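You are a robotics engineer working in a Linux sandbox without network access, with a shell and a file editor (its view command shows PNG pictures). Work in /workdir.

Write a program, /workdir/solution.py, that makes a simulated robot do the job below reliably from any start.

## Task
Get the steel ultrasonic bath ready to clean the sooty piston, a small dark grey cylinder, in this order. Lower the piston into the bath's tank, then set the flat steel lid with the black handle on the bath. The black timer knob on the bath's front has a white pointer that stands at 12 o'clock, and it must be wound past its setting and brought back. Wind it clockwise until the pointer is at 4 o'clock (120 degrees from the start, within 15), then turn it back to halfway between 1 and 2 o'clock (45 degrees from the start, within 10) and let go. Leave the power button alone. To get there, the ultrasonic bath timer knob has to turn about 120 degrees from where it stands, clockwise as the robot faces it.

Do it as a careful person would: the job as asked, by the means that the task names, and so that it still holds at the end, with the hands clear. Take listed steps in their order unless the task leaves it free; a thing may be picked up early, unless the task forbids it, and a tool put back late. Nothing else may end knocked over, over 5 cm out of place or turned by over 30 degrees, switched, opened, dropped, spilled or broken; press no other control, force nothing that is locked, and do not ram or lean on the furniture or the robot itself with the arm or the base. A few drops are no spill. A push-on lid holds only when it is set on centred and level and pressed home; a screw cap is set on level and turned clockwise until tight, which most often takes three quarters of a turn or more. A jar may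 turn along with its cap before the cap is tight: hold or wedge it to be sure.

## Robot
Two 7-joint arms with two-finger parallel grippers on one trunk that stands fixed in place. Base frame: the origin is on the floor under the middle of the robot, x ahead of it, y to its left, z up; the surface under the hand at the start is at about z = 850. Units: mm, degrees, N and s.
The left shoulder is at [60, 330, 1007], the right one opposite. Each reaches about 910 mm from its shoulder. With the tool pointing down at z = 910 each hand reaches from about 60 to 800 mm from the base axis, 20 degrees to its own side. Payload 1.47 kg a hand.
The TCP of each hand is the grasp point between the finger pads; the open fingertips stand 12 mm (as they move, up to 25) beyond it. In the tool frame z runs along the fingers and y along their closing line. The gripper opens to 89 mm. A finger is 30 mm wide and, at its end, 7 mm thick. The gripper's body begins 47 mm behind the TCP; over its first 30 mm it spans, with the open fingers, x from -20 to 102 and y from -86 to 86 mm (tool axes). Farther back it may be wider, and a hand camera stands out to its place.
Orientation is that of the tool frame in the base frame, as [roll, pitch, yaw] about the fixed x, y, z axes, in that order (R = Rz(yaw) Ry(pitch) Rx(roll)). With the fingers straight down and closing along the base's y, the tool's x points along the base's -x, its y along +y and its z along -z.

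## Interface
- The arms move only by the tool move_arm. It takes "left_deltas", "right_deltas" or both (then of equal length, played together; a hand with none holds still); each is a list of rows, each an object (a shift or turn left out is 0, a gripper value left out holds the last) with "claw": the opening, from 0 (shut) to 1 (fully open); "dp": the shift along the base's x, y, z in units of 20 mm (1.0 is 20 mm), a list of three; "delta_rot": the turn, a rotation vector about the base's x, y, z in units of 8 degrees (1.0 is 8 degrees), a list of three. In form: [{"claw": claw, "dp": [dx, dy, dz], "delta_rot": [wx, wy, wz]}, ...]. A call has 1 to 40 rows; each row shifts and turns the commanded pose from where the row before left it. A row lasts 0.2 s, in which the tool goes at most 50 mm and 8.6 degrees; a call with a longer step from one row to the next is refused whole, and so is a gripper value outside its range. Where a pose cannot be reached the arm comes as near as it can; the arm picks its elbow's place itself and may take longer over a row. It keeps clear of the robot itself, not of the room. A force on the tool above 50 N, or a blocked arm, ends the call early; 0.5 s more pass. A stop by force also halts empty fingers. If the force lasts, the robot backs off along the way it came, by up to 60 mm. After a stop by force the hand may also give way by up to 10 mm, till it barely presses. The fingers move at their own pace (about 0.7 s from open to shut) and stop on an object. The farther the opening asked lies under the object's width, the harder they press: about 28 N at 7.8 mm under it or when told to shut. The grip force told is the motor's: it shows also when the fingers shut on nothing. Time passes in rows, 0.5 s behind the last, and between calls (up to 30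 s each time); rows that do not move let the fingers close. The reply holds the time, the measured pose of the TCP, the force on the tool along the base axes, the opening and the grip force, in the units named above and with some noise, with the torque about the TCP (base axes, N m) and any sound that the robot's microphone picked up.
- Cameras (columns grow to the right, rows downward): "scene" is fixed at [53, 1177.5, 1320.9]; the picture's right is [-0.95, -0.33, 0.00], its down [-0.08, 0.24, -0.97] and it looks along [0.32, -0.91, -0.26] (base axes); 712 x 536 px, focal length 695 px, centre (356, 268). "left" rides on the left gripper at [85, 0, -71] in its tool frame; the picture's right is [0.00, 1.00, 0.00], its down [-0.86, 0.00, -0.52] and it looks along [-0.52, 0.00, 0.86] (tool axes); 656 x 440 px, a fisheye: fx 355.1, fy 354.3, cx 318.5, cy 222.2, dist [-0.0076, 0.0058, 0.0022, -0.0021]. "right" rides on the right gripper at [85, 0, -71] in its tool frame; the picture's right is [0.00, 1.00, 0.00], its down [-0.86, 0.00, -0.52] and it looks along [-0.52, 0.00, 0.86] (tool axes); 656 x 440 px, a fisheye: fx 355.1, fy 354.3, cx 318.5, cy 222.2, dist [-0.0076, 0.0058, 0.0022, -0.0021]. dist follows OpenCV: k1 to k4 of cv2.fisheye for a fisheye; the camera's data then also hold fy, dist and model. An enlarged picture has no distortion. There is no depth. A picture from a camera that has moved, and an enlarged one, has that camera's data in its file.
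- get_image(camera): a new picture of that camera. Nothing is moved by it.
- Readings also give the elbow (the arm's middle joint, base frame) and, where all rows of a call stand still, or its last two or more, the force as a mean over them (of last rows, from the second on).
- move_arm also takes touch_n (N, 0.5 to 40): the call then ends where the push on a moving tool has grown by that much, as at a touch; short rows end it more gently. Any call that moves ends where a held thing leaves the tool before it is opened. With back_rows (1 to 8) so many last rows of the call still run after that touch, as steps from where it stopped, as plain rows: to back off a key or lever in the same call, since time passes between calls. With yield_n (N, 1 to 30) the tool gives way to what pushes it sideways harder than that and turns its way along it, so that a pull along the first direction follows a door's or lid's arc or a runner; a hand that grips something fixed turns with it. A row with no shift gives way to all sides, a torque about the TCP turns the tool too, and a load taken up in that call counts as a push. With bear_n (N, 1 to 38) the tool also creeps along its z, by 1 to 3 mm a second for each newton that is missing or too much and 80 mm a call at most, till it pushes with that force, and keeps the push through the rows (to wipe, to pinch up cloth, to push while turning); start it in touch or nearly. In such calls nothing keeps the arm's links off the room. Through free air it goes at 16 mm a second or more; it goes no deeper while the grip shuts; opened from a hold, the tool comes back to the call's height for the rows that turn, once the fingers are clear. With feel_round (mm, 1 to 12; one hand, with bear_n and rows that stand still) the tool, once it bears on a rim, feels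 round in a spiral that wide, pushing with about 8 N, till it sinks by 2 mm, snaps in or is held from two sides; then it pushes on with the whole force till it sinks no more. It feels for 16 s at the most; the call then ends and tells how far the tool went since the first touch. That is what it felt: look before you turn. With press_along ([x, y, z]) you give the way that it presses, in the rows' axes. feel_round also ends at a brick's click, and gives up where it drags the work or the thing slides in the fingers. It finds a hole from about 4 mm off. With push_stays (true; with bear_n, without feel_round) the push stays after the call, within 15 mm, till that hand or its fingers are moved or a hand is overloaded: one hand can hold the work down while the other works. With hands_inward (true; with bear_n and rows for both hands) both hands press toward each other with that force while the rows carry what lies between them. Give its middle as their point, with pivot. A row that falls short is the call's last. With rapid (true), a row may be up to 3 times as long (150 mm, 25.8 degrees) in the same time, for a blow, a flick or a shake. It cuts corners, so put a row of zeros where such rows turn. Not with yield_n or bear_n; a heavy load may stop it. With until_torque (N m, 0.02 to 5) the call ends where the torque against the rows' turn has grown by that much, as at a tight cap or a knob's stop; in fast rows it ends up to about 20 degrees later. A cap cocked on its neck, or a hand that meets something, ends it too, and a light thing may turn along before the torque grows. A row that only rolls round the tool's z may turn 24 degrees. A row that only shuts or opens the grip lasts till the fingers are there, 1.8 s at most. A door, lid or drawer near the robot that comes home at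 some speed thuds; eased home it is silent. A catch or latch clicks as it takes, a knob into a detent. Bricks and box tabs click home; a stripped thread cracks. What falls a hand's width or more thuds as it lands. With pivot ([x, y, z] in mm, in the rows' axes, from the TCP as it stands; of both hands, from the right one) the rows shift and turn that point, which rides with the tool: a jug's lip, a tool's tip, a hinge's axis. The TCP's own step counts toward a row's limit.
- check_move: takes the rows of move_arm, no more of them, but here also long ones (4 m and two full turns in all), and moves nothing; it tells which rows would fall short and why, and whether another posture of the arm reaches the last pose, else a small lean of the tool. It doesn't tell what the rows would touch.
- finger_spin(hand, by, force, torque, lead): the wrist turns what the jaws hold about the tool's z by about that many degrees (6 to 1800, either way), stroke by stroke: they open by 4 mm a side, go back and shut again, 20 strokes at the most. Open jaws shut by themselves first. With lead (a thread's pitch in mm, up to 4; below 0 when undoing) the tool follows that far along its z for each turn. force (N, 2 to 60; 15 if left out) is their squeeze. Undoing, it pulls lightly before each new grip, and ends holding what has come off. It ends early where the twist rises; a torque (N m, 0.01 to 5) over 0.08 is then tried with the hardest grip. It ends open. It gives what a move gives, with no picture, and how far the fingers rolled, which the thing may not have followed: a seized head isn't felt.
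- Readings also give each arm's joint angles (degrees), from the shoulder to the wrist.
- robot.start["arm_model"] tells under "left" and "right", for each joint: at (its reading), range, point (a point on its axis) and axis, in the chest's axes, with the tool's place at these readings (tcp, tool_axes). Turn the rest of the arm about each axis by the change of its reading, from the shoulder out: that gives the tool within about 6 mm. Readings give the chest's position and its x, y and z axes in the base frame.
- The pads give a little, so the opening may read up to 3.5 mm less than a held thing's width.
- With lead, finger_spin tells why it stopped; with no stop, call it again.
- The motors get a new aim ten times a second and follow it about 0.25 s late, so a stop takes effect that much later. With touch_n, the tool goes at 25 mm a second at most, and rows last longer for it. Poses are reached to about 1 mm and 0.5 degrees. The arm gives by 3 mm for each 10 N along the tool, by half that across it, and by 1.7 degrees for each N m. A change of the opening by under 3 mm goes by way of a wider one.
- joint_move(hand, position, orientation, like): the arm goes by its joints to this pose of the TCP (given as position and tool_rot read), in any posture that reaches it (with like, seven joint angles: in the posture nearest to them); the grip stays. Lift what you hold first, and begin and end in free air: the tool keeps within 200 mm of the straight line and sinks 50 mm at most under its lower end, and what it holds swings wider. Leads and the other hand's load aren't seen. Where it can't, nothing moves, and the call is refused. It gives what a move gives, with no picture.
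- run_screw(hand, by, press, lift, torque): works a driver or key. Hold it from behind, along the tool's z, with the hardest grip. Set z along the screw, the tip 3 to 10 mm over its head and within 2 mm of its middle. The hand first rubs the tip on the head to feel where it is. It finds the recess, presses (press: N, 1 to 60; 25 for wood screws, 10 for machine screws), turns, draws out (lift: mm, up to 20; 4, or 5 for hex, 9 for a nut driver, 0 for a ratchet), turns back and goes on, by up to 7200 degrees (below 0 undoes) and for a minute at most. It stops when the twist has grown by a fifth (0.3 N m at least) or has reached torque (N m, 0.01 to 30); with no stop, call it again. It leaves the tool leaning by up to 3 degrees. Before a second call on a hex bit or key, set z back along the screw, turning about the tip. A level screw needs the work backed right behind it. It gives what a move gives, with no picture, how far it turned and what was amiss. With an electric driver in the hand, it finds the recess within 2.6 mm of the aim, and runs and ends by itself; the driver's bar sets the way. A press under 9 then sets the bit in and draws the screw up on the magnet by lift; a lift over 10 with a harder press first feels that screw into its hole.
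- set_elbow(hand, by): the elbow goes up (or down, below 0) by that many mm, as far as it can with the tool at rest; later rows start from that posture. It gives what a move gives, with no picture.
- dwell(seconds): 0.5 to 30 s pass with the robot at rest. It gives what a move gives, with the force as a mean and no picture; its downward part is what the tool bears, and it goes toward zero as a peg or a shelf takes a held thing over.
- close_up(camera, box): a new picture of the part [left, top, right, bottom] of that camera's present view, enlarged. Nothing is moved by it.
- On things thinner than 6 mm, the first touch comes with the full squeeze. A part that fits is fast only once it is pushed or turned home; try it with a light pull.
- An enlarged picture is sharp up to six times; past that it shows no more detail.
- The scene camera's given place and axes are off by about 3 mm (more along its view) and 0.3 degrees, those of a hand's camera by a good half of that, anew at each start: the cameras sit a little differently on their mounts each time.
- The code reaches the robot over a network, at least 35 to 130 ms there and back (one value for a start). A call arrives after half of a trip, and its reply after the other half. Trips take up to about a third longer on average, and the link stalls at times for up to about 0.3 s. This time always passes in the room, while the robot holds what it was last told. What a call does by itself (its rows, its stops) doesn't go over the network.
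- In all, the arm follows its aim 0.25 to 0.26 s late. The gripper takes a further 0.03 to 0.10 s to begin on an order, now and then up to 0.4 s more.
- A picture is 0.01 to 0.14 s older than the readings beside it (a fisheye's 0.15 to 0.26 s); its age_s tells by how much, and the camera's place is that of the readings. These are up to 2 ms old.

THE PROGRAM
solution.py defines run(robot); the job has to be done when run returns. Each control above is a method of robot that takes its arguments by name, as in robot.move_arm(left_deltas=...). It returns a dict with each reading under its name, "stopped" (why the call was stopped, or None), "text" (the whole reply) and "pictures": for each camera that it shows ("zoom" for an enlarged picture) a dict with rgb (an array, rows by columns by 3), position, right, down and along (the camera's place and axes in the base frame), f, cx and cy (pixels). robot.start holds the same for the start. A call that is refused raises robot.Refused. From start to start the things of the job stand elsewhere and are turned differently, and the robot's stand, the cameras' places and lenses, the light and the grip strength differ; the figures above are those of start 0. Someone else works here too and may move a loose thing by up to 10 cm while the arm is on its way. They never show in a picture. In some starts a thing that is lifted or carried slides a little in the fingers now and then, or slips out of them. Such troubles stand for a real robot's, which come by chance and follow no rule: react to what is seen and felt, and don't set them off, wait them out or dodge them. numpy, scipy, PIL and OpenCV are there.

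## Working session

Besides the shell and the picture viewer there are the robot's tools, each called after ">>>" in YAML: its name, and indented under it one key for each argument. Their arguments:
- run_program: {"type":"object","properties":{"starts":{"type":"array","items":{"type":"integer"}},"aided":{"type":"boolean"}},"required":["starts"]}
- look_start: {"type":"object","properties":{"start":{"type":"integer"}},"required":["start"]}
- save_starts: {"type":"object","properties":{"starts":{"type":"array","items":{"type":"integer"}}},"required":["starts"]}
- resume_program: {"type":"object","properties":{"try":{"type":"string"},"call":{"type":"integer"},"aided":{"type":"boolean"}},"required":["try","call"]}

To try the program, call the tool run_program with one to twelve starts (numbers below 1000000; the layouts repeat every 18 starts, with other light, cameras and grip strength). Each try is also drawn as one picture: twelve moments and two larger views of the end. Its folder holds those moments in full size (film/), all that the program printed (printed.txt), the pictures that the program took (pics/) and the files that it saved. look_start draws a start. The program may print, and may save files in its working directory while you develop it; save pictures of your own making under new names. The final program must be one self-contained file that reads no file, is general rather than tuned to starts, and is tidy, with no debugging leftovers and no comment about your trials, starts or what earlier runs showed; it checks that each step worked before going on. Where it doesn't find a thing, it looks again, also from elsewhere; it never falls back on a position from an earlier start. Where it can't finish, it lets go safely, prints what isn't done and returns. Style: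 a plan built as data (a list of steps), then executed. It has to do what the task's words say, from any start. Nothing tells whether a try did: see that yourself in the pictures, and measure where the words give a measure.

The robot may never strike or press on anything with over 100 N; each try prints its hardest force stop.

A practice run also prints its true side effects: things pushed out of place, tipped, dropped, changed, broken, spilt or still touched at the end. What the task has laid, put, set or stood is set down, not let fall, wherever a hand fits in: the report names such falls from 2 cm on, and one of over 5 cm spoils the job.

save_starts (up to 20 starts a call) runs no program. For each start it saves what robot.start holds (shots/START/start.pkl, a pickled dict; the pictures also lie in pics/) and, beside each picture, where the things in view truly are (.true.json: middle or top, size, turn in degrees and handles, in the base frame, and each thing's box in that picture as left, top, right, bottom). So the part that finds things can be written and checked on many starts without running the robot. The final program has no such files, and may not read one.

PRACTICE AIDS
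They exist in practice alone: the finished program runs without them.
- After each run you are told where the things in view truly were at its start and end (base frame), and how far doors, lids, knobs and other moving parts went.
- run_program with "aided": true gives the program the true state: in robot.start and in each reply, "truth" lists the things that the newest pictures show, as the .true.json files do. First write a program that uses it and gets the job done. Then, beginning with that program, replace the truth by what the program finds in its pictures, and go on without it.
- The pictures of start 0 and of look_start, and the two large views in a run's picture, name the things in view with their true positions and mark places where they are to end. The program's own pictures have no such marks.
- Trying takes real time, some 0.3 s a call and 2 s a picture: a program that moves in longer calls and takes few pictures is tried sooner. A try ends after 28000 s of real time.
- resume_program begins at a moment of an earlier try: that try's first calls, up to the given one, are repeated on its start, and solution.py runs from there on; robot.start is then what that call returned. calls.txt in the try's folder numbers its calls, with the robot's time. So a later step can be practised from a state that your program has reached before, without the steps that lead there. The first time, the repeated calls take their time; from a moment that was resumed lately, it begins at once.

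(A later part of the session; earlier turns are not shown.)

>>> run_program:
  starts: [0,1,2,8,11,13]
  aided: true

```text
start 0: the program ran to its end; ended at 104 s after 51 calls; force stops 0; side effects: none; picture: runs/026_start0/film.png
truly, at the start (base frame, mm): sooty piston middle [229.0, 7.0, 873.0], turned 47.0 degrees; bath lid middle [325.0, 492.0, 866.0], turned -105.0 degrees; ultrasonic bath middle [650.0, 160.0, 940.0], turned -90.0 degrees; ultrasonic bath timer knob middle [553.0, 126.0, 882.0], turned to 0.0 degrees (shut 0.0, open 270.0); degreaser bottle trigger middle [640.0, 9.0, 1030.0], turned to -0.0 degrees (shut 0.0, open 20.0); new spark plug middle [510.0, -30.0, 894.0], turned -90.0 degrees; brass jet block middle [350.0, -180.0, 858.0], turned -90.0 degrees; spark plug stand middle [510.0, -30.0, 861.0], turned -90.0 degrees; new air filter middle [500.0, -200.0, 877.0], turned -86.0 degrees; ultrasonic bath power button middle [559.0, 65.0, 876.0], slid to -0.0 (shut 0.0, open 2.0); degreaser bottle middle [650.0, -20.0, 962.0], turned -70.0 degrees
truly, at the end (base frame, mm): sooty piston middle [677.0, 160.0, 933.0], turned 154.0 degrees; bath top [650.0, 160.0, 910.0], turned -90.0 degrees; bath lid middle [325.0, 492.0, 866.0], turned -105.0 degrees; ultrasonic bath middle [650.0, 160.0, 940.0], turned -90.0 degrees; ultrasonic bath timer knob middle [553.0, 126.0, 882.0], turned to 0.0 degrees (shut 0.0, open 270.0); degreaser bottle trigger middle [640.0, 9.0, 1030.0], turned to -0.0 degrees (shut 0.0, open 20.0); ultrasonic bath power button middle [559.0, 65.0, 876.0], slid to -0.0 (shut 0.0, open 2.0); new spark plug middle [510.0, -30.0, 894.0], turned -90.0 degrees; degreaser bottle middle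 [650.0, -20.0, 962.0], turned -70.0 degrees; spark plug stand middle [510.0, -30.0, 861.0], turned -90.0 degrees; spare sprocket middle [350.0, -650.0, 852.0], turned -90.0 degrees; spindle nut middle [648.0, 316.0, 859.0], turned 170.0 degrees; sponge middle [350.0, -500.0, 866.0]; wheel spindle middle [644.0, 410.0, 859.0], turned -88.0 degrees; bottom third small-parts cabinet drawer middle [895.0, 151.0, 1299.0], slid to 0.0 (shut 0.0, open 125.0); bottom second small-parts cabinet drawer middle [895.0, 248.0, 1299.0], slid to 0.0 (shut 0.0, open 125.0)
truly, parts that move: ultrasonic bath timer knob turns from 0 (shut) to 270 (open) degrees: 0 at the start, 0 to 0 on the way, 0 at the end; degreaser bottle trigger turns from 0 (shut) to 20 (open) degrees: -0 at the start, -0 to -0 on the way, -0 at the end; ultrasonic bath power button slides from 0 (shut) to 2 (open) mm: -0 at the start, -0 to -0 on the way, -0 at the end; bottom third small-parts cabinet drawer slides from 0 (shut) to 125 (open) mm: 0 at the start, 0 to 0 on the way, 0 at the end; bottom second small-parts cabinet drawer slides from 0 (shut) to 125 (open) mm: 0 at the start, 0 to 0 on the way, 0 at the end; bottom right small-parts cabinet drawer slides from 0 (shut) to 125 (open) mm: 0 at the start, 0 to 0 on the way, 0 at the end; kitchen scale tare button slides from 0 (shut) to 2 (open) mm: -0 at the start, -0 to -0 on the way, -0 at the end
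dev: let go at 52 -42 790 0
Could not lower the piston into the tank: dev.
Done: the piston is in the tank, the lid is on and the timer is set.
t 103.8 None

start 1: the program ran to its end; ended at 466 s after 219 calls; force stops 0; side effects: piston is still touched; sooty piston was let fall 4 cm into its place; picture: runs/026_start1/film.png
truly, at the start (base frame, mm): sooty piston middle [279.0, -201.0, 873.0], turned 35.0 degrees; bath lid middle [330.0, 341.0, 866.0], turned -171.0 degrees; ultrasonic bath middle [650.0, 160.0, 940.0], turned -90.0 degrees; ultrasonic bath timer knob middle [553.0, 126.0, 882.0], turned to 0.0 degrees (shut 0.0, open 270.0); degreaser bottle trigger middle [640.0, 9.0, 1030.0], turned to -0.0 degrees (shut 0.0, open 20.0); new spark plug middle [510.0, -30.0, 894.0], turned -90.0 degrees; spark plug stand middle [510.0, -30.0, 861.0], turned -90.0 degrees; brass jet block middle [350.0, -180.0, 858.0], turned -90.0 degrees; new air filter middle [500.0, -200.0, 877.0], turned -86.0 degrees; degreaser bottle middle [650.0, -20.0, 962.0], turned -70.0 degrees; measuring jug middle [650.0, -220.0, 922.0], turned -70.0 degrees
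truly, at the end (base frame, mm): sooty piston middle [61.0, -138.0, 760.0], turned 0.0 degrees; bath lid middle [330.0, 341.0, 866.0], turned -171.0 degrees; ultrasonic bath middle [650.0, 160.0, 940.0], turned -90.0 degrees; ultrasonic bath timer knob middle [553.0, 126.0, 882.0], turned to 0.0 degrees (shut 0.0, open 270.0); spare sprocket middle [350.0, -650.0, 852.0], turned -90.0 degrees; sponge middle [350.0, -500.0, 866.0]; brass jet block middle [350.0, -180.0, 858.0], turned -90.0 degrees
truly, parts that move: ultrasonic bath timer knob turns from 0 (shut) to 270 (open) degrees: 0 at the start, 0 to 0 on the way, 0 at the end; degreaser bottle trigger turns from 0 (shut) to 20 (open) degrees: -0 at the start, -0 to -0 on the way, -0 at the end; ultrasonic bath power button slides from 0 (shut) to 2 (open) mm: -0 at the start, -0 to -0 on the way, -0 at the end; vice jaw slides from 0 (shut) to 80 (open) mm: 0 at the start, 0 to 0 on the way, 0 at the end; vice screw bar turns from 0 (shut) to 200 (open) degrees: 0 at the start, 0 to 0 on the way, 0 at the end; bottom third small-parts cabinet drawer slides from 0 (shut) to 125 (open) mm: 0 at the start, 0 to 0 on the way, 0 at the end; bottom second small-parts cabinet drawer slides from 0 (shut) to 125 (open) mm: 0 at the start, 0 to 0 on the way, 0 at the end; bottom right small-parts cabinet drawer slides from 0 (shut) to 125 (open) mm: 0 at the start, 0 to 0 on the way, 0 at the end
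dev: let go at 61 -140 820 60
Could not lower the piston into the tank: dev.
Could not pick up the piston: neither hand has a way to it.
Could not pick up the piston: neither hand has a way to it.
Could not pick up the piston: neither hand has a way to it.
Could not pick up the piston: neither hand has a way to it.
Could not get the piston clear of the bath: the piston is not where it was seen.
Could not pick up the piston: neither hand has a way to it.
Could not pick up the piston: neither hand has a way to it.
Could not pick up the piston: neither hand has a way to it.
Not done: find the piston; get the piston clear of the bath; pick up the piston; lower the piston into the tank; look into the tank; see the piston in the tank.
t 465.9 None

start 2: the program ran to its end; ended at 119 s after 67 calls; force stops 0; side effects: none; picture: runs/026_start2/film.png
truly, at the start (base frame, mm): sooty piston middle [260.0, -27.0, 873.0], turned 154.0 degrees; bath top [650.0, 160.0, 910.0], turned -90.0 degrees; bath lid middle [315.0, 439.0, 866.0], turned 51.0 degrees; ultrasonic bath middle [650.0, 160.0, 940.0], turned -90.0 degrees; ultrasonic bath timer knob middle [553.0, 126.0, 882.0], turned to 0.0 degrees (shut 0.0, open 270.0); degreaser bottle trigger middle [640.0, 9.0, 1030.0], turned to -0.0 degrees (shut 0.0, open 20.0); brass jet block middle [350.0, -180.0, 858.0], turned -90.0 degrees; new spark plug middle [510.0, -30.0, 894.0], turned -90.0 degrees; new air filter middle [500.0, -200.0, 877.0], turned -86.0 degrees; spark plug stand middle [510.0, -30.0, 861.0], turned -90.0 degrees
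truly, at the end (base frame, mm): sooty piston middle [675.0, 157.0, 930.0], turned 0.0 degrees; bath top [650.0, 160.0, 910.0], turned -90.0 degrees; bath lid middle [315.0, 439.0, 866.0], turned 51.0 degrees; ultrasonic bath middle [650.0, 160.0, 940.0], turned -90.0 degrees; ultrasonic bath timer knob middle [553.0, 126.0, 882.0], turned to 0.0 degrees (shut 0.0, open 270.0); degreaser bottle trigger middle [640.0, 9.0, 1030.0], turned to -0.0 degrees (shut 0.0, open 20.0); new spark plug middle [510.0, -30.0, 894.0], turned -90.0 degrees; degreaser bottle middle [650.0, -20.0, 962.0], turned -70.0 degrees; spark plug stand middle [510.0, -30.0, 861.0], turned -90.0 degrees; spare sprocket middle [350.0, -650.0, 852.0], turned -90.0 degrees; sponge middle [350.0, -500.0, 866.0]; wheel spindle middle [644.0, 410.0, 859.0], turned -88.0 degrees; bottom third small-parts cabinet drawer middle [895.0, 151.0, 1299.0], slid to 0.0 (shut 0.0, open 125.0); bottom second small-parts cabinet drawer middle [895.0, 248.0, 1299.0], slid to 0.0 (shut 0.0, open 125.0); bottom right small-parts cabinet drawer middle [895.0, 54.0, 1299.0], slid to 0.0 (shut 0.0, open 125.0); new air filter middle [500.0, -200.0, 877.0], turned -86.0 degrees
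truly, parts that move: ultrasonic bath timer knob turns from 0 (shut) to 270 (open) degrees: 0 at the start, 0 to 0 on the way, 0 at the end; degreaser bottle trigger turns from 0 (shut) to 20 (open) degrees: -0 at the start, -0 to -0 on the way, -0 at the end; ultrasonic bath power button slides from 0 (shut) to 2 (open) mm: -0 at the start, -0 to -0 on the way, -0 at the end; bottom third small-parts cabinet drawer slides from 0 (shut) to 125 (open) mm: 0 at the start, 0 to 0 on the way, 0 at the end; bottom second small-parts cabinet drawer slides from 0 (shut) to 125 (open) mm: 0 at the start, 0 to 0 on the way, 0 at the end; bottom right small-parts cabinet drawer slides from 0 (shut) to 125 (open) mm: 0 at the start, 0 to 0 on the way, 0 at the end; kitchen scale tare button slides from 0 (shut) to 2 (open) mm: -0 at the start, -0 to -0 on the way, -0 at the end
Could not pick up the piston: it slipped out of the left hand.
Could not lower the piston into the tank: the left hand fell short by 226 mm and 29 degrees.
Done: the piston is in the tank, the lid is on and the timer is set.
t 119.2 None

start 8: the program ran to its end; ended at 652 s after 324 calls; force stops 0; side effects: piston is still touched; picture: runs/026_start8/film.png
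truly, at the start (base frame, mm): sooty piston middle [248.0, -206.0, 873.0], turned -92.0 degrees; bath lid middle [308.0, 113.0, 866.0], turned 98.0 degrees; ultrasonic bath middle [650.0, -140.0, 940.0], turned -90.0 degrees; ultrasonic bath timer knob middle [553.0, -174.0, 882.0], turned to 0.0 degrees (shut 0.0, open 270.0); degreaser bottle trigger middle [640.0, -291.0, 1030.0], turned to -0.0 degrees (shut 0.0, open 20.0); new spark plug middle [510.0, -330.0, 894.0], turned -90.0 degrees; spindle nut middle [648.0, 16.0, 859.0], turned 170.0 degrees; wheel spindle middle [644.0, 110.0, 859.0], turned -88.0 degrees; spark plug stand middle [510.0, -330.0, 861.0], turned -90.0 degrees; M8 x 30 bolt middle [894.0, 46.0, 1287.0], turned 0.0 degrees; ultrasonic bath power button middle [559.0, -235.0, 876.0], slid to -0.0 (shut 0.0, open 2.0); bottom left small-parts cabinet drawer middle [895.0, 45.0, 1299.0], slid to 0.0 (shut 0.0, open 125.0); brass jet block middle [350.0, -480.0, 858.0], turned -90.0 degrees; bottom second small-parts cabinet drawer middle [895.0, -52.0, 1299.0], slid to 0.0 (shut 0.0, open 125.0); M8 x 50 bolt middle [894.0, 46.0, 1360.0], turned 0.0 degrees
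truly, at the end (base frame, mm): sooty piston middle [72.0, 132.0, 760.0], turned 179.0 degrees; bath lid middle [308.0, 113.0, 866.0], turned 98.0 degrees; ultrasonic bath middle [650.0, -140.0, 940.0], turned -90.0 degrees; ultrasonic bath timer knob middle [553.0, -174.0, 882.0], turned to 0.0 degrees (shut 0.0, open 270.0); vice jaw middle [240.0, 430.0, 920.0], slid to 0.0 (shut 0.0, open 80.0); vice screw bar middle [165.0, 430.0, 896.0], turned to 0.0 degrees (shut 0.0, open 200.0)
truly, parts that move: ultrasonic bath timer knob turns from 0 (shut) to 270 (open) degrees: 0 at the start, 0 to 0 on the way, 0 at the end; degreaser bottle trigger turns from 0 (shut) to 20 (open) degrees: -0 at the start, -0 to -0 on the way, -0 at the end; ultrasonic bath power button slides from 0 (shut) to 2 (open) mm: -0 at the start, -0 to -0 on the way, -0 at the end; bottom left small-parts cabinet drawer slides from 0 (shut) to 125 (open) mm: 0 at the start, 0 to 0 on the way, 0 at the end; bottom second small-parts cabinet drawer slides from 0 (shut) to 125 (open) mm: 0 at the start, 0 to 0 on the way, 0 at the end; vice jaw slides from 0 (shut) to 80 (open) mm: 0 at the start, 0 to 0 on the way, 0 at the end; vice screw bar turns from 0 (shut) to 200 (open) degrees: 0 at the start, 0 to 0 on the way, 0 at the end; bench grinder wheels turns from 0 (shut) to 180 (open) degrees: 0 at the start, 0 to 0 on the way, 0 at the end
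dev: let go at 70 140 803 50
Could not lower the piston into the tank: dev.
Could not pick up the piston: neither hand has a way to it.
Could not pick up the piston: neither hand has a way to it.
Could not pick up the piston: neither hand has a way to it.
Could not pick up the piston: neither hand has a way to it.
Could not pick up the piston: the piston is not where it was seen.
Could not pick up the piston: neither hand has a way to it.
Could not pick up the piston: neither hand has a way to it.
Not done: find the piston; get the piston clear of the bath; pick up the piston; lower the piston into the tank; look into the tank; see the piston in the tank.
t 652.1 None

start 11: the program ran to its end; ended at 109 s after 55 calls; force stops 0; side effects: none; picture: runs/026_start11/film.png
truly, at the start (base frame, mm): sooty piston middle [260.0, -69.0, 873.0], turned -81.0 degrees; bath lid middle [375.0, 405.0, 866.0], turned 108.0 degrees; ultrasonic bath middle [650.0, 160.0, 940.0], turned -90.0 degrees; ultrasonic bath timer knob middle [553.0, 126.0, 882.0], turned to 0.0 degrees (shut 0.0, open 270.0); degreaser bottle trigger middle [640.0, 9.0, 1030.0], turned to -0.0 degrees (shut 0.0, open 20.0); new spark plug middle [510.0, -30.0, 894.0], turned -90.0 degrees; degreaser bottle middle [650.0, -20.0, 962.0], turned -70.0 degrees; spark plug stand middle [510.0, -30.0, 861.0], turned -90.0 degrees; new air filter middle [500.0, -200.0, 877.0], turned -86.0 degrees; measuring jug middle [650.0, -220.0, 922.0], turned -70.0 degrees; brass jet block middle [350.0, -180.0, 858.0], turned -90.0 degrees
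truly, at the end (base frame, mm): sooty piston middle [674.0, 158.0, 933.0], turned -17.0 degrees; bath top [650.0, 160.0, 910.0], turned -90.0 degrees; bath lid middle [375.0, 405.0, 866.0], turned 108.0 degrees; ultrasonic bath middle [650.0, 160.0, 940.0], turned -90.0 degrees; ultrasonic bath timer knob middle [553.0, 126.0, 882.0], turned to 0.0 degrees (shut 0.0, open 270.0); degreaser bottle trigger middle [640.0, 9.0, 1030.0], turned to -0.0 degrees (shut 0.0, open 20.0); new spark plug middle [510.0, -30.0, 894.0], turned -90.0 degrees; degreaser bottle middle [650.0, -20.0, 962.0], turned -70.0 degrees; spark plug stand middle [510.0, -30.0, 861.0], turned -90.0 degrees; spare sprocket middle [350.0, -650.0, 852.0], turned -90.0 degrees; spindle nut middle [648.0, 316.0, 859.0], turned 170.0 degrees; sponge middle [350.0, -500.0, 866.0]; wheel spindle middle [644.0, 410.0, 859.0], turned -88.0 degrees; bottom third small-parts cabinet drawer middle [895.0, 151.0, 1299.0], slid to 0.0 (shut 0.0, open 125.0); bottom second small-parts cabinet drawer middle [895.0, 248.0, 1299.0], slid to 0.0 (shut 0.0, open 125.0); bottom right small-parts cabinet drawer middle [895.0, 54.0, 1299.0], slid to 0.0 (shut 0.0, open 125.0)
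truly, parts that move: ultrasonic bath timer knob turns from 0 (shut) to 270 (open) degrees: 0 at the start, 0 to 0 on the way, 0 at the end; degreaser bottle trigger turns from 0 (shut) to 20 (open) degrees: -0 at the start, -0 to -0 on the way, -0 at the end; ultrasonic bath power button slides from 0 (shut) to 2 (open) mm: -0 at the start, -0 to -0 on the way, -0 at the end; vice jaw slides from 0 (shut) to 80 (open) mm: 0 at the start, 0 to 0 on the way, 0 at the end; vice screw bar turns from 0 (shut) to 200 (open) degrees: 0 at the start, 0 to 0 on the way, 0 at the end; bottom third small-parts cabinet drawer slides from 0 (shut) to 125 (open) mm: 0 at the start, 0 to 0 on the way, 0 at the end; bottom second small-parts cabinet drawer slides from 0 (shut) to 125 (open) mm: 0 at the start, 0 to 0 on the way, 0 at the end; bottom right small-parts cabinet drawer slides from 0 (shut) to 125 (open) mm: 0 at the start, 0 to 0 on the way, 0 at the end
dev: let go at 51 -86 790 0
Could not lower the piston into the tank: dev.
Done: the piston is in the tank, the lid is on and the timer is set.
t 109.3 None

start 13: the program ran to its end; ended at 131 s after 70 calls; force stops 0; side effects: none; picture: runs/026_start13/film.png
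truly, at the start (base frame, mm): sooty piston middle [247.0, -105.0, 873.0], turned -79.0 degrees; bath lid middle [410.0, 317.0, 866.0], turned -90.0 degrees; ultrasonic bath middle [650.0, 160.0, 940.0], turned -90.0 degrees; ultrasonic bath timer knob middle [553.0, 126.0, 882.0], turned to 0.0 degrees (shut 0.0, open 270.0); degreaser bottle trigger middle [640.0, 9.0, 1030.0], turned to -0.0 degrees (shut 0.0, open 20.0); new spark plug middle [510.0, -30.0, 894.0], turned -90.0 degrees; brass jet block middle [350.0, -180.0, 858.0], turned -90.0 degrees; spark plug stand middle [510.0, -30.0, 861.0], turned -90.0 degrees; new air filter middle [500.0, -200.0, 877.0], turned -86.0 degrees; degreaser bottle middle [650.0, -20.0, 962.0], turned -70.0 degrees
truly, at the end (base frame, mm): sooty piston middle [675.0, 161.0, 933.0], turned -28.0 degrees; bath top [650.0, 160.0, 910.0], turned -90.0 degrees; bath lid middle [410.0, 317.0, 866.0], turned -90.0 degrees; ultrasonic bath middle [650.0, 160.0, 940.0], turned -90.0 degrees; ultrasonic bath timer knob middle [553.0, 126.0, 882.0], turned to 0.0 degrees (shut 0.0, open 270.0); degreaser bottle trigger middle [640.0, 9.0, 1030.0], turned to -0.0 degrees (shut 0.0, open 20.0); new spark plug middle [510.0, -30.0, 894.0], turned -90.0 degrees; degreaser bottle middle [650.0, -20.0, 962.0], turned -70.0 degrees; spark plug stand middle [510.0, -30.0, 861.0], turned -90.0 degrees; spare sprocket middle [350.0, -650.0, 852.0], turned -90.0 degrees; spindle nut middle [648.0, 316.0, 859.0], turned 170.0 degrees; sponge middle [350.0, -500.0, 866.0]; wheel spindle middle [644.0, 410.0, 859.0], turned -88.0 degrees; bottom third small-parts cabinet drawer middle [895.0, 151.0, 1299.0], slid to 0.0 (shut 0.0, open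 125.0); bottom second small-parts cabinet drawer middle [895.0, 248.0, 1299.0], slid to 0.0 (shut 0.0, open 125.0); bottom right small-parts cabinet drawer middle [895.0, 54.0, 1299.0], slid to 0.0 (shut 0.0, open 125.0)
truly, parts that move: ultrasonic bath timer knob turns from 0 (shut) to 270 (open) degrees: 0 at the start, 0 to 0 on the way, 0 at the end; degreaser bottle trigger turns from 0 (shut) to 20 (open) degrees: -0 at the start, -0 to -0 on the way, -0 at the end; ultrasonic bath power button slides from 0 (shut) to 2 (open) mm: -0 at the start, -0 to -0 on the way, -0 at the end; vice jaw slides from 0 (shut) to 80 (open) mm: 0 at the start, 0 to 0 on the way, 0 at the end; kitchen scale tare button slides from 0 (shut) to 2 (open) mm: -0 at the start, -0 to -0 on the way, -0 at the end; bottom third small-parts cabinet drawer slides from 0 (shut) to 125 (open) mm: 0 at the start, 0 to 0 on the way, 0 at the end; bottom second small-parts cabinet drawer slides from 0 (shut) to 125 (open) mm: 0 at the start, 0 to 0 on the way, 0 at the end; bottom right small-parts cabinet drawer slides from 0 (shut) to 125 (open) mm: 0 at the start, 0 to 0 on the way, 0 at the end
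Could not pick up the piston: the piston is not where it was seen.
dev: let go at 65 -57 790 0
Could not lower the piston into the tank: dev.
Done: the piston is in the tank, the lid is on and the timer is set.
t 130.6 None
```

```bash
cd /workdir/dev && ls && cat mk.sh && wc -l p*.py && tail -40 ../runs/026_start1/log.txt
```

```text
base.py
dev_both.py
dev_drift.py
dev_knob.py
dev_mount.py
dev_plate.py
dev_tail.py
dev_wall.py
dv.py
e1.py
e2.py
e3.py
e4.py
e5.py
e6.py
e7.py
e8.py
e9.py
ed.py
lib.py
m1.py
m2.py
m3.py
mk.sh
p0_head.py
p1_core.py
p1_things.py
p2_hand.py
p3_plan.py
p4_job.py
t1.py
t10.py
t11.py
t12.py
t13.py
t14.py
t15.py
t16.py
t17.py
t18.py
t19.py
t2.py
t20.py
t21.py
t22.py
t23.py
t24.py
t25.py
t26.py
t27.py
t3.py
t4.py
t5.py
t6.py
t7.py
t8.py
t9.py
t_kin.py
t_klog.py
t_knobpics.py
t_kpose.py
t_moved.py
t_off.py
t_pics.py
t_plan.py
t_tank.py
#!/bin/bash
cd /workdir/dev
cat p0_head.py p1_core.py p1_things.py p2_hand.py p3_plan.py p4_job.py $1 > /workdir/solution.py
python -m py_compile /workdir/solution.py && python -m pyflakes /workdir/solution.py 2>/dev/null; wc -l /workdir/solution.py
  246 p0_head.py
  131 p1_core.py
  258 p1_things.py
  143 p2_hand.py
  165 p3_plan.py
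  383 p4_job.py
 1326 total
   402.7 l joint 0  [  65.7 -140.9 1140.3] F [-0.6 -0.1  0.2] w 88.8 q [ 87  10   8  75 -10 105 139]  
    check left hand would fall short: row 2, 3, 4 (row 2: the arm would meet the other arm; short by 174.0 mm and 0.0 degrees; another posture of the arm reache
   407.5 l joint 0  [  64.8 -140.6 1140.6] F [ 0.7 -0.5  0. ] w 88.8 q [ 85 -10  -1 103  14  76 -53]  
    check left hand would fall short: row 2, 3, 4 (row 2: the arm would meet the other arm; short by 173.0 mm and 0.0 degrees; another posture of the arm reache
!! neither hand has a way to it
# find the piston
   410.2 l joint 0  [ 359.9  270.8 1150.1] F [0.4 0.  0. ] w 88.8 q [ 12 -31   0 115   0  96 -45]  
   413.4 l move_ 13  [ 166.8  629.  1149.6] F [ 0.2  0.6 -0.1] w 88.8 q [-20 -36 -31 112 -18  99 -24]  
   415.5 r joint 0  [ 278.6 -156.  1220. ] F [-0.6  0.3 -0.6] w 88.5 q [ 38 -42   0 114   0  93   0]  
   416.6 r dwell 0  [ 279.5 -156.9 1219.8] F [0.  0.6 0. ] w 88.5 q [ 38 -42   0 114   0  93   0]  
  view 20
    seek (array([ 180.2, -230.2,  873.5]), 'upended', np.float64(0.97))
   420.9 r joint 0  [  47.5  -50.8 1219.7] F [-0.8  0.7  0.8] w 88.5 q [ 90 -45   1 117   2  91  -2]  
   422.0 r dwell 0  [  47.8  -50.8 1219.6] F [-0.4  0.6  0.7] w 88.5 q [ 90 -45   1 117   2  91  -2]  
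  view 21
    seek (array([545.3, 205. , 873.5]), 'upended', np.float64(0.98))
    seek (array([  67.2, -142.4,  763.5]), 'standing', np.float64(1.2))
    ok cpu 8.3 bath [649.9 159.3] 0.2 thing [  67.2 -142.4  763.5] 
# get the piston clear of the bath
    ok cpu 0.0 bath [649.9 159.3] 0.2 thing [  67.2 -142.4  763.5] 
# pick up the piston
   433.5 r joint 0  [ 359.9 -269.6 1150. ] F [-0.4 -0.7 -0.2] w 88.5 q [ 12 -31   0 115   0  96   0]  
   436.7 r move_ 13  [ 171.1 -631.2 1150. ] F [-0.2 -0.3  0.3] w 88.5 q [-20 -35 -32 112 -18  99  21]  
   440.4 l joint 0  [  68.3 -143.4 1139.8] F [0.5 1.1 0.4] w 88.8 q [ 85 -10   3 104   1  74   0]  
    check left hand would fall short: row 2, 3, 4 (row 2: the arm would meet the other arm; short by 167.0 mm and 0.0 degrees; another posture of the arm reache
   443.1 l joint 0  [  66.6 -142.8 1140. ] F [ 0.4  0.3 -0.3] w 88.8 q [ 86  -7  -2 100  10  79 -51]  
    check left hand would fall short: row 2, 3, 4 (row 2: the arm would meet the other arm; short by 170.0 mm and 0.0 degrees; another posture of the arm reache
   446.1 l joint 0  [  67.6 -142.4 1139.9] F [-0.5 -0.1  0. ] w 88.8 q [87 -7  6 99 -9 79 50]  
    check left hand would fall short: row 2, 3, 4 (row 2: the arm would meet the other arm; short by 222.0 mm and 0.0 degrees; another posture of the arm reache
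   449.9 l joint 0  [  66.5 -142.1 1139.5] F [-0.6 -0.1  1. ] w 88.8 q [ 82   1   1  88  13  92 -96]  
    check left hand would fall short: row 2, 3, 4 (row 2: the arm would meet the other arm; short by 227.0 mm and 0.0 degrees; another posture of the arm reache
   454.7 l joint 0  [  67.6 -141.9 1140.2] F [-0.1  0.2 -0.3] w 88.8 q [ 85   1  11  88 -13  92  96]  
    check left hand would fall short: row 2, 3, 4 (row 2: the arm would meet the other arm; short by 228.0 mm and 0.0 degrees; another posture of the arm reache
   457.5 l joint 0  [  67.4 -142.4 1140.3] F [-1.1 -0.1 -0.3] w 88.8 q [ 92 -14  -3 108  -1  69   1]  
    check left hand would fall short: row 2, 3, 4 (row 2: the arm would meet the other arm; short by 156.0 mm and 0.0 degrees; another posture of the arm reache
   461.2 l joint 0  [  67.9 -142.4 1139.7] F [0.4 0.5 0.1] w 88.8 q [ 88  10   7  75 -10 105 139]  
    check left hand would fall short: row 2, 3, 4 (row 2: the arm would meet the other arm; short by 176.0 mm and 0.0 degrees; another posture of the arm reache
   465.9 l joint 0  [  66.6 -142.6 1140.3] F [-0.8  1.2 -0.1] w 88.8 q [ 85 -10  -1 103  13  76 -53]  
    check left hand would fall short: row 2, 3, 4 (row 2: the arm would meet the other arm; short by 172.0 mm and 0.0 degrees; another posture of the arm reache
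!! neither hand has a way to it
```

```bash
cd /workdir/dev && cat p0_head.py p1_core.py
```

```text
"""Ready the ultrasonic bath: piston into the tank, lid on, timer wound and brought back.

Lengths are in mm and angles in degrees. A pose is a 4 x 4 matrix in the base frame.
"""
from collections import Counter, namedtuple
from functools import partial
from itertools import product

import cv2
import numpy as np
from scipy import ndimage
from scipy.spatial.transform import Rotation

BENCH = 850.0

# The blank plate that the robot's arms stand on, below the bench's edge; what rolls off the bench may land on it.
MOUNT, MOUNT_FRONT = 740.0, 165.0

# The bath's frame: origin in the middle of the rim, x from the front to the back, z up.
BATH_HEIGHT = 180.0
BATH_HALF = np.array([88.0, 135.0])
TANK_HALF = np.array([60.0, 107.0])
TANK_DEPTH = 120.0
KNOB_AT = np.array([-88.0, -34.0, -148.0])
KNOB_RADIUS, KNOB_LENGTH = 11.0, 16.0
DISPLAY_AT, DISPLAY_HALF = np.array([-89.0, 47.0, -148.5]), np.array([14.0, 30.0])
BUTTON_AT = np.array([-91.0, -95.0, -154.0])

# The lid's frame: origin in the middle of its underside, y along the handle.
LID_HALF = np.array([84.0, 131.0])
LID_THICK = 3.0
BAR_HEIGHT, BAR_WIDTH = 25.0, 8.0

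# The piston's frame: origin in its middle, z up; when it lies on its side, y is along its axis.
PISTON_RADIUS, PISTON_HEIGHT = 20.0, 47.0

FULL_OPENING = 89.0
ELBOW_STRAIGHT = 22.0
HANDS = ("left", "right")


class Trouble(Exception):
    """A step did not work out; the text says what was seen or felt."""


class Blocked(Trouble):
    """The hand met something, could not get there or cannot see from there; another way may do better."""


# ---------------------------------------------------------------- geometry

def shift(x=0.0, y=0.0, z=0.0):
    pose = np.eye(4)
    pose[:3, 3] = x, y, z
    return pose


def turn(axis, degrees):
    pose = np.eye(4)
    pose[:3, :3] = Rotation.from_euler(axis, degrees, degrees=True).as_matrix()
    return pose


def placed(x, y, z, yaw):
    return shift(x, y, z) @ turn("z", yaw)


def downward(lean=0.0):
    """Fingers down, camera on the +x side; a lean swings the fingertips toward +x."""
    return turn("y", -lean) @ turn("x", 180)


def raised(pose, by):
    return shift(z=by) @ pose


def backed(pose, by):
    return pose @ shift(z=-by)


def carry(pose, points):
    """Points of a pose's own frame in the outer frame; poses may be stacked."""
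    return points @ np.swapaxes(pose[..., :3, :3], -1, -2) + pose[..., None, :3, 3]


def heading(vector):
    return float(np.degrees(np.arctan2(vector[1], vector[0])))


def apart(pose, other):
    """The level distance between two poses."""
    return float(np.linalg.norm(pose[:2, 3] - other[:2, 3]))


def within(pose, frame, half):
    return bool((np.abs((pose[:3, 3] - frame[:3, 3]) @ frame[:3, :2]) < half).all())


def wrapped(angle, period=360.0):
    return (angle + period / 2) % period - period / 2


def difference(start, end):
    """The shift and the rotation vector that take one pose to another."""
    spin = Rotation.from_matrix(end[:3, :3] @ start[:3, :3].T).as_rotvec(degrees=True)
    return end[:3, 3] - start[:3, 3], spin


def subdivided(route, step, step_degrees):
    """The poses along a route, after its first, in steps no longer than those given."""
    poses = []
    for start, end in zip(route, route[1:]):
        move, spin = difference(start, end)
        count = int(np.ceil(max(np.linalg.norm(move) / step, np.linalg.norm(spin) / step_degrees, 1e-6)))
        for part in np.arange(1, count + 1) / count:
            pose = shift(*(start[:3, 3] + part * move))
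            pose[:3, :3] = Rotation.from_rotvec(part * spin, degrees=True).as_matrix() @ start[:3, :3]
            poses.append(pose)
    return poses


def box_points(xs, ys, zs, spacing=12.0):
    """Points on the edges of a box."""
    axes = [np.linspace(low, high, 2 + int(abs(high - low) / spacing)) for low, high in (xs, ys, zs)]
    grid = np.stack(np.meshgrid(*axes), -1).reshape(-1, 3)
    on_side = sum(np.isin(grid[:, i], (axis[0], axis[-1])) for i, axis in enumerate(axes))
    return grid[on_side >= 2]


def fingertip(opening):
    """How far the fingertips stand beyond the TCP."""
    return 25.0 - 13.0 * (opening / FULL_OPENING) ** 2.6


def finger_points(opening):
    tip, half = fingertip(opening), opening / 2
    one = np.vstack([box_points((-15.5, 15.5), (half, half + 7), (tip - 10, tip)),
                     box_points((-10, 10), (half, half + 14), (tip - 55, tip - 10))])
    return np.vstack([one, one * (1, -1, 1)])


def hand_points(opening):
    """The outline of the gripper, its camera and the wrist in the tool frame."""
    knuckle, back = 54 + 0.39 * opening, -38 - 0.3 * opening
    return np.vstack([
        finger_points(opening),
        box_points((-8, 8), (-knuckle, knuckle), (back - 10, back + 5)),
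        box_points((-22, 22), (-51, 51), (-70, -47)),
        box_points((-29, 29), (-51, 51), (-120, -85)),
        box_points((-38, 38), (-48, 48), (-250, -135), 30),
        box_points((-53, -30), (-16, 16), (-116, -80), 5),
        carry(shift(85, 0, -71) @ turn("y", -31), box_points((-13, 13), (-14, 14), (-26, 0))),
    ])


def bath_gap(points):
    """The distance from points in the bath's frame to the bath's walls, rim and knob."""
    side, up = np.abs(points[..., :2]), points[..., 2]
    outside = np.linalg.norm(np.maximum(side - BATH_HALF, 0), axis=-1) + np.minimum((side - BATH_HALF).max(-1), 0)
    across = np.maximum(outside, (TANK_HALF - side).min(-1))
    to_knob = np.linalg.norm(points - KNOB_AT + (KNOB_LENGTH / 2, 0, 0), axis=-1) - KNOB_RADIUS - 3
    return np.minimum(np.where((up > 0) & (across > 0), np.hypot(up, across), np.maximum(up, across)), to_knob)


# ---------------------------------------------------------------- kinematics

class Arm:
    """One arm's joints, for judging routes before they are driven."""

    def __init__(self, start, name):
        model = start["arm_model"][name]
        chest = np.array(start["chest axes"])
        origin = np.array(start["chest position"])
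        self.at = np.array(model["at"])
        self.low, self.high = np.array(model["range"]).T
        self.low[3] = ELBOW_STRAIGHT
        self.points = np.array(model["point"]) @ chest + origin
        self.axes = np.array(model["axis"]) @ chest
        self.axes /= np.linalg.norm(self.axes, axis=1, keepdims=True)
        self.tool = shift(*(np.array(model["tcp"]) @ chest + origin))
        self.tool[:3, :3] = Rotation.from_matrix((np.array(model["tool_axes"]) @ chest).T).as_matrix()
        self.shoulder = self.points[0]

    def bearing(self, point):
        return heading(point[:2] - self.shoulder[:2])

    def forward(self, joints):
        """Tool poses and Jacobians (metres, radians) for a stack of joint angles."""
        chain = np.tile(np.eye(4), (len(joints), 1, 1))
        points, axes = [], []
        for point, axis, change in zip(self.points, self.axes, (joints - self.at).T):
            points.append(chain[:, :3, :3] @ point + chain[:, :3, 3])
            axes.append(chain[:, :3, :3] @ axis)
            link = np.tile(np.eye(4), (len(joints), 1, 1))
            link[:, :3, :3] = Rotation.from_rotvec(np.outer(change, axis), degrees=True).as_matrix()
            link[:, :3, 3] = point - link[:, :3, :3] @ point
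            chain = chain @ link
        tool = chain @ self.tool
        points, axes = np.stack(points, 1), np.stack(axes, 1)
        linear = np.cross(axes, tool[:, None, :3, 3] - points) / 1000
        return tool, np.concatenate([linear, axes], 2).transpose(0, 2, 1)

    def solve(self, joints, targets, rounds):
        """Damped least squares from the joints given, easing off the joints' limits."""
        for left in range(rounds, -1, -1):
            tool, jacobian = self.forward(joints)
            spin = Rotation.from_matrix(targets[:, :3, :3] @ tool[:, :3, :3].transpose(0, 2, 1)).as_rotvec()
            error = np.hstack([(targets[:, :3, 3] - tool[:, :3, 3]) / 1000, spin])
            if not left:
                return joints, np.linalg.norm(error * (1000, 1000, 1000, 300, 300, 300), axis=1)
            inverse = jacobian.transpose(0, 2, 1) @ np.linalg.inv(
                jacobian @ jacobian.transpose(0, 2, 1) + 1e-4 * np.eye(6))
            ease = 0.2 * (np.maximum(self.low + 35 - joints, 0) - np.maximum(joints - self.high + 35, 0))
            wish = np.radians(ease)[..., None] * (left > 1)
            step = np.degrees(wish + inverse @ (error[..., None] - jacobian @ wish))[..., 0]
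            step /= np.maximum(np.abs(step).max(1, keepdims=True) / 15, 1)
            joints = np.clip(joints + step, self.low, self.high)

    def postures(self, poses, swing):
        """Elbow-up joint angles for each pose, the elbow swung aside by about the angle given."""
        bearings = [self.bearing(pose[:3, 3] - 150 * pose[:3, 2]) for pose in poses]
        joints = np.tile([0.0, -10, 0, 95, 0, 80, 0], (len(poses), 1))
        joints[:, 0] = (np.array(bearings) + swing) * np.sign(self.axes[0, 2])
        joints[:, 2] = -swing * np.sign(self.axes[0, 2])
        joints[:, 1] -= abs(swing) / 3
        tools, _ = self.forward(joints)
        own = tools[:, :3, :3].transpose(0, 2, 1) @ poses[:, :3, :3]
        roll = np.degrees(np.arctan2(own[:, 1, 0] - own[:, 0, 1], own[:, 0, 0] + own[:, 1, 1]))
        joints[:, 6] = np.clip(roll * np.sign(self.axes[6] @ self.tool[:3, 2]), -160, 160)
        return self.solve(joints, poses, 25)[0]

    def follow(self, routes):
        """For each route: the best joints to begin it with, and the least margin to a joint's limit on it."""
        paths = [[route[0]] + subdivided(route, 50, 15) for route in routes]
        length = max(map(len, paths))
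        paths = np.array([path + path[-1:] * (length - len(path)) for path in paths])
        swings = (0, -60, 60)
        first = np.vstack([self.postures(paths[:, 0], swing) for swing in swings])
        joints, margin = first, np.full(len(first), np.inf)
        for targets in np.tile(paths, (len(swings), 1, 1, 1)).transpose(1, 0, 2, 3):
            joints, miss = self.solve(joints, targets, 4)
            room = np.minimum(joints - self.low, self.high - joints).min(1)
            margin = np.minimum(margin, np.where(miss < 2, room, -miss))
        margin, first = margin.reshape(len(swings), -1), first.reshape(len(swings), -1, 7)
        best, each = (np.minimum(margin, 25) - np.abs(swings)[:, None] / 20).argmax(0), np.arange(len(routes))
        return first[best, each], margin[best, each]


# ---------------------------------------------------------------- measuring edges in pictures

TONES = np.array([[1 / 3, 1 / 3, 1 / 3], [1.6, 0, -1.6], [-0.8, 1.6, -0.8]], np.float32)
LIGHT = 0
TRIALS = np.random.default_rng(0).uniform(-1, 1, (2500, 6)) * (np.arange(2500) > 0)[:, None]

Fit = namedtuple("Fit", "pose match seen")


class View:
    """A picture as log brightness and two log colour ratios, with its camera. Hidden parts read NaN."""

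    def __init__(self, picture, offset=0.0, hidden=()):
        self.position = picture["position"] + offset
        self.axes = np.array([picture[key] for key in ("right", "down", "along")])
        self.focal = np.array([picture["f"], picture.get("fy", picture["f"])])
        self.centre = np.array([picture["cx"], picture["cy"]]) - 0.5
        self.fisheye = picture["dist"] if picture.get("model") == "fisheye" else None
        self.tones = np.log(cv2.GaussianBlur(picture["rgb"].astype(np.float32), (0, 0), 0.7) + 12) @ TONES.T
        mask = np.zeros(self.tones.shape[:2], np.uint8)
        for points in hidden:
            pixels = np.clip(self.pixels(points), -5000, 5000).astype(np.int32)
            cv2.fillConvexPoly(mask, cv2.convexHull(pixels), 1)
        self.tones[cv2.dilate(mask, np.ones((5, 5))) > 0] = np.nan

    def pixels(self, points):
        local = (points - self.position) @ self.axes.T
        if self.fisheye is None:
            return self.centre + self.focal * local[..., :2] / np.maximum(local[..., 2:], 1e-3)
        aside = np.linalg.norm(local[..., :2], axis=-1, keepdims=True) + 1e-9
        angle = np.minimum(np.arctan2(aside, local[..., 2:]), 1.4)
        bent = angle * np.polyval([*self.fisheye[::-1], 1], angle ** 2)
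        return self.centre + self.focal * local[..., :2] / aside * bent

    def at(self, pixels):
        grid = pixels.astype(np.float32).reshape(-1, pixels.shape[-2], 2)
        tones = cv2.remap(self.tones, grid, None, cv2.INTER_LINEAR, borderValue=(np.nan,) * 3)
        return tones.reshape(*pixels.shape[:-1], 3)

    def sample(self, points):
        return self.at(self.pixels(points))

    def eye(self, pose):
        """The camera's place in a thing's own frame."""
        return (self.position - pose[:3, 3]) @ pose[:3, :3]


def pieces(curve, count):
    """A curve, given as a function on 0..1, as short pieces of five points each."""
    return curve(((np.arange(count)[:, None] + np.linspace(0.1, 0.9, 5)) / count)[..., None])


def line(start, end, count):
    return pieces(lambda part: (1 - part) * np.array(start) + part * np.array(end), count)


def arc(radius, height, count, first=0.0, last=360.0):
    def curve(part):
        angle = np.radians(first + part * (last - first))
        return np.concatenate([radius * np.cos(angle), radius * np.sin(angle), np.full_like(angle, height)], -1)
    return pieces(curve, count)


def rectangle(half, height, length, corner=4.0):
    x, y = half
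    sides = [line((x, corner - y, 0), (x, y - corner, 0), max(round(2 * y / length), 1)),
             line((corner - x, y, 0), (x - corner, y, 0), max(round(2 * x / length), 1))]
    return np.vstack(sides + [side * (-1, -1, 1) for side in sides]) + (0, 0, height)


def nudged(pose, change):
    """A pose shifted along and turned about its own axes."""
    step = shift(*change[:3])
    step[:3, :3] = Rotation.from_rotvec(change[3:], degrees=True).as_matrix()
    return pose @ step


def edge_normals(view, edges):
    pixels = view.pixels(edges)
    along = np.gradient(pixels, axis=1)
    return pixels, along[..., ::-1] * (1, -1) / (np.linalg.norm(along, axis=-1, keepdims=True) + 1e-9)


def edge_strength(view, edges, reach):
    """For each piece, how clear an edge (0 to 1) lies at each whole pixel within reach beside it."""
    pixels, normals = edge_normals(view, edges)
    offsets = np.arange(-reach - 1, reach + 2)[:, None]
    profile = view.at(pixels[:, :, None] + normals[:, :, None] * offsets).mean(1)
    contrast = np.linalg.norm(profile[:, 2:] - profile[:, :-2], axis=-1)
    return contrast / (contrast + 0.2)


def fit(outline, pose, views, spread, rounds=6):
    """Shift and turn a pose, within about the spread, till its outline lies on the pictures' edges."""
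    spread = np.array(spread, float)
    for _ in range(rounds):
        trials, total = TRIALS * spread, np.zeros(len(TRIALS))
        for view in views:
            edges = outline(view.eye(pose))
            pixels, normals = edge_normals(view, carry(pose, edges))
            moved = view.pixels(carry(np.array([nudged(pose, unit) for unit in np.eye(6)]), edges[:, 2]))
            slope = ((moved - pixels[:, 2]) * normals[:, 2]).sum(-1)
            inside = np.isfinite(view.at(pixels)).all((1, 2))
            if not inside.any():
                continue
            offsets = (trials @ slope[:, inside]).T
            reach = min(int(np.abs(offsets).max()) + 3, 150)
            strength = np.nan_to_num(edge_strength(view, carry(pose, edges[inside]), reach), nan=0.15)
            strength = ndimage.gaussian_filter1d(strength, max(offsets.std() / 5, 0.5), axis=1)
            rows = np.broadcast_to(np.arange(len(offsets))[:, None], offsets.shape)
            grid = np.stack([offsets + reach, rows], -1).astype(np.float32)
            total += cv2.remap(strength, grid, None, cv2.INTER_LINEAR).sum(0)
        total -= 0.1 * (TRIALS ** 2).sum(1)
        pose = nudged(pose, trials[np.argsort(-total)[:5]].mean(0))
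        spread *= 0.55
    return judge(outline, pose, views)


def judge(outline, pose, views):
    """How far edges on the outline stand out from their surroundings, and how much of it is in sight."""
    gains, shares = [np.zeros(0)], []
    for view in views:
        strength = edge_strength(view, carry(pose, outline(view.eye(pose))), 7)
        on = strength[:, 6:9].max(1)
        beside = np.nan_to_num(np.median(strength[:, [0, 1, 2, -3, -2, -1]], axis=1), nan=0.2)
        gains.append((on - beside)[np.isfinite(on)])
        shares.append(np.isfinite(on).mean())
    gains = np.concatenate(gains)
    return Fit(pose, np.minimum(gains, 0.35).sum() / 0.35 / max(len(gains), 1), max(shares))
```

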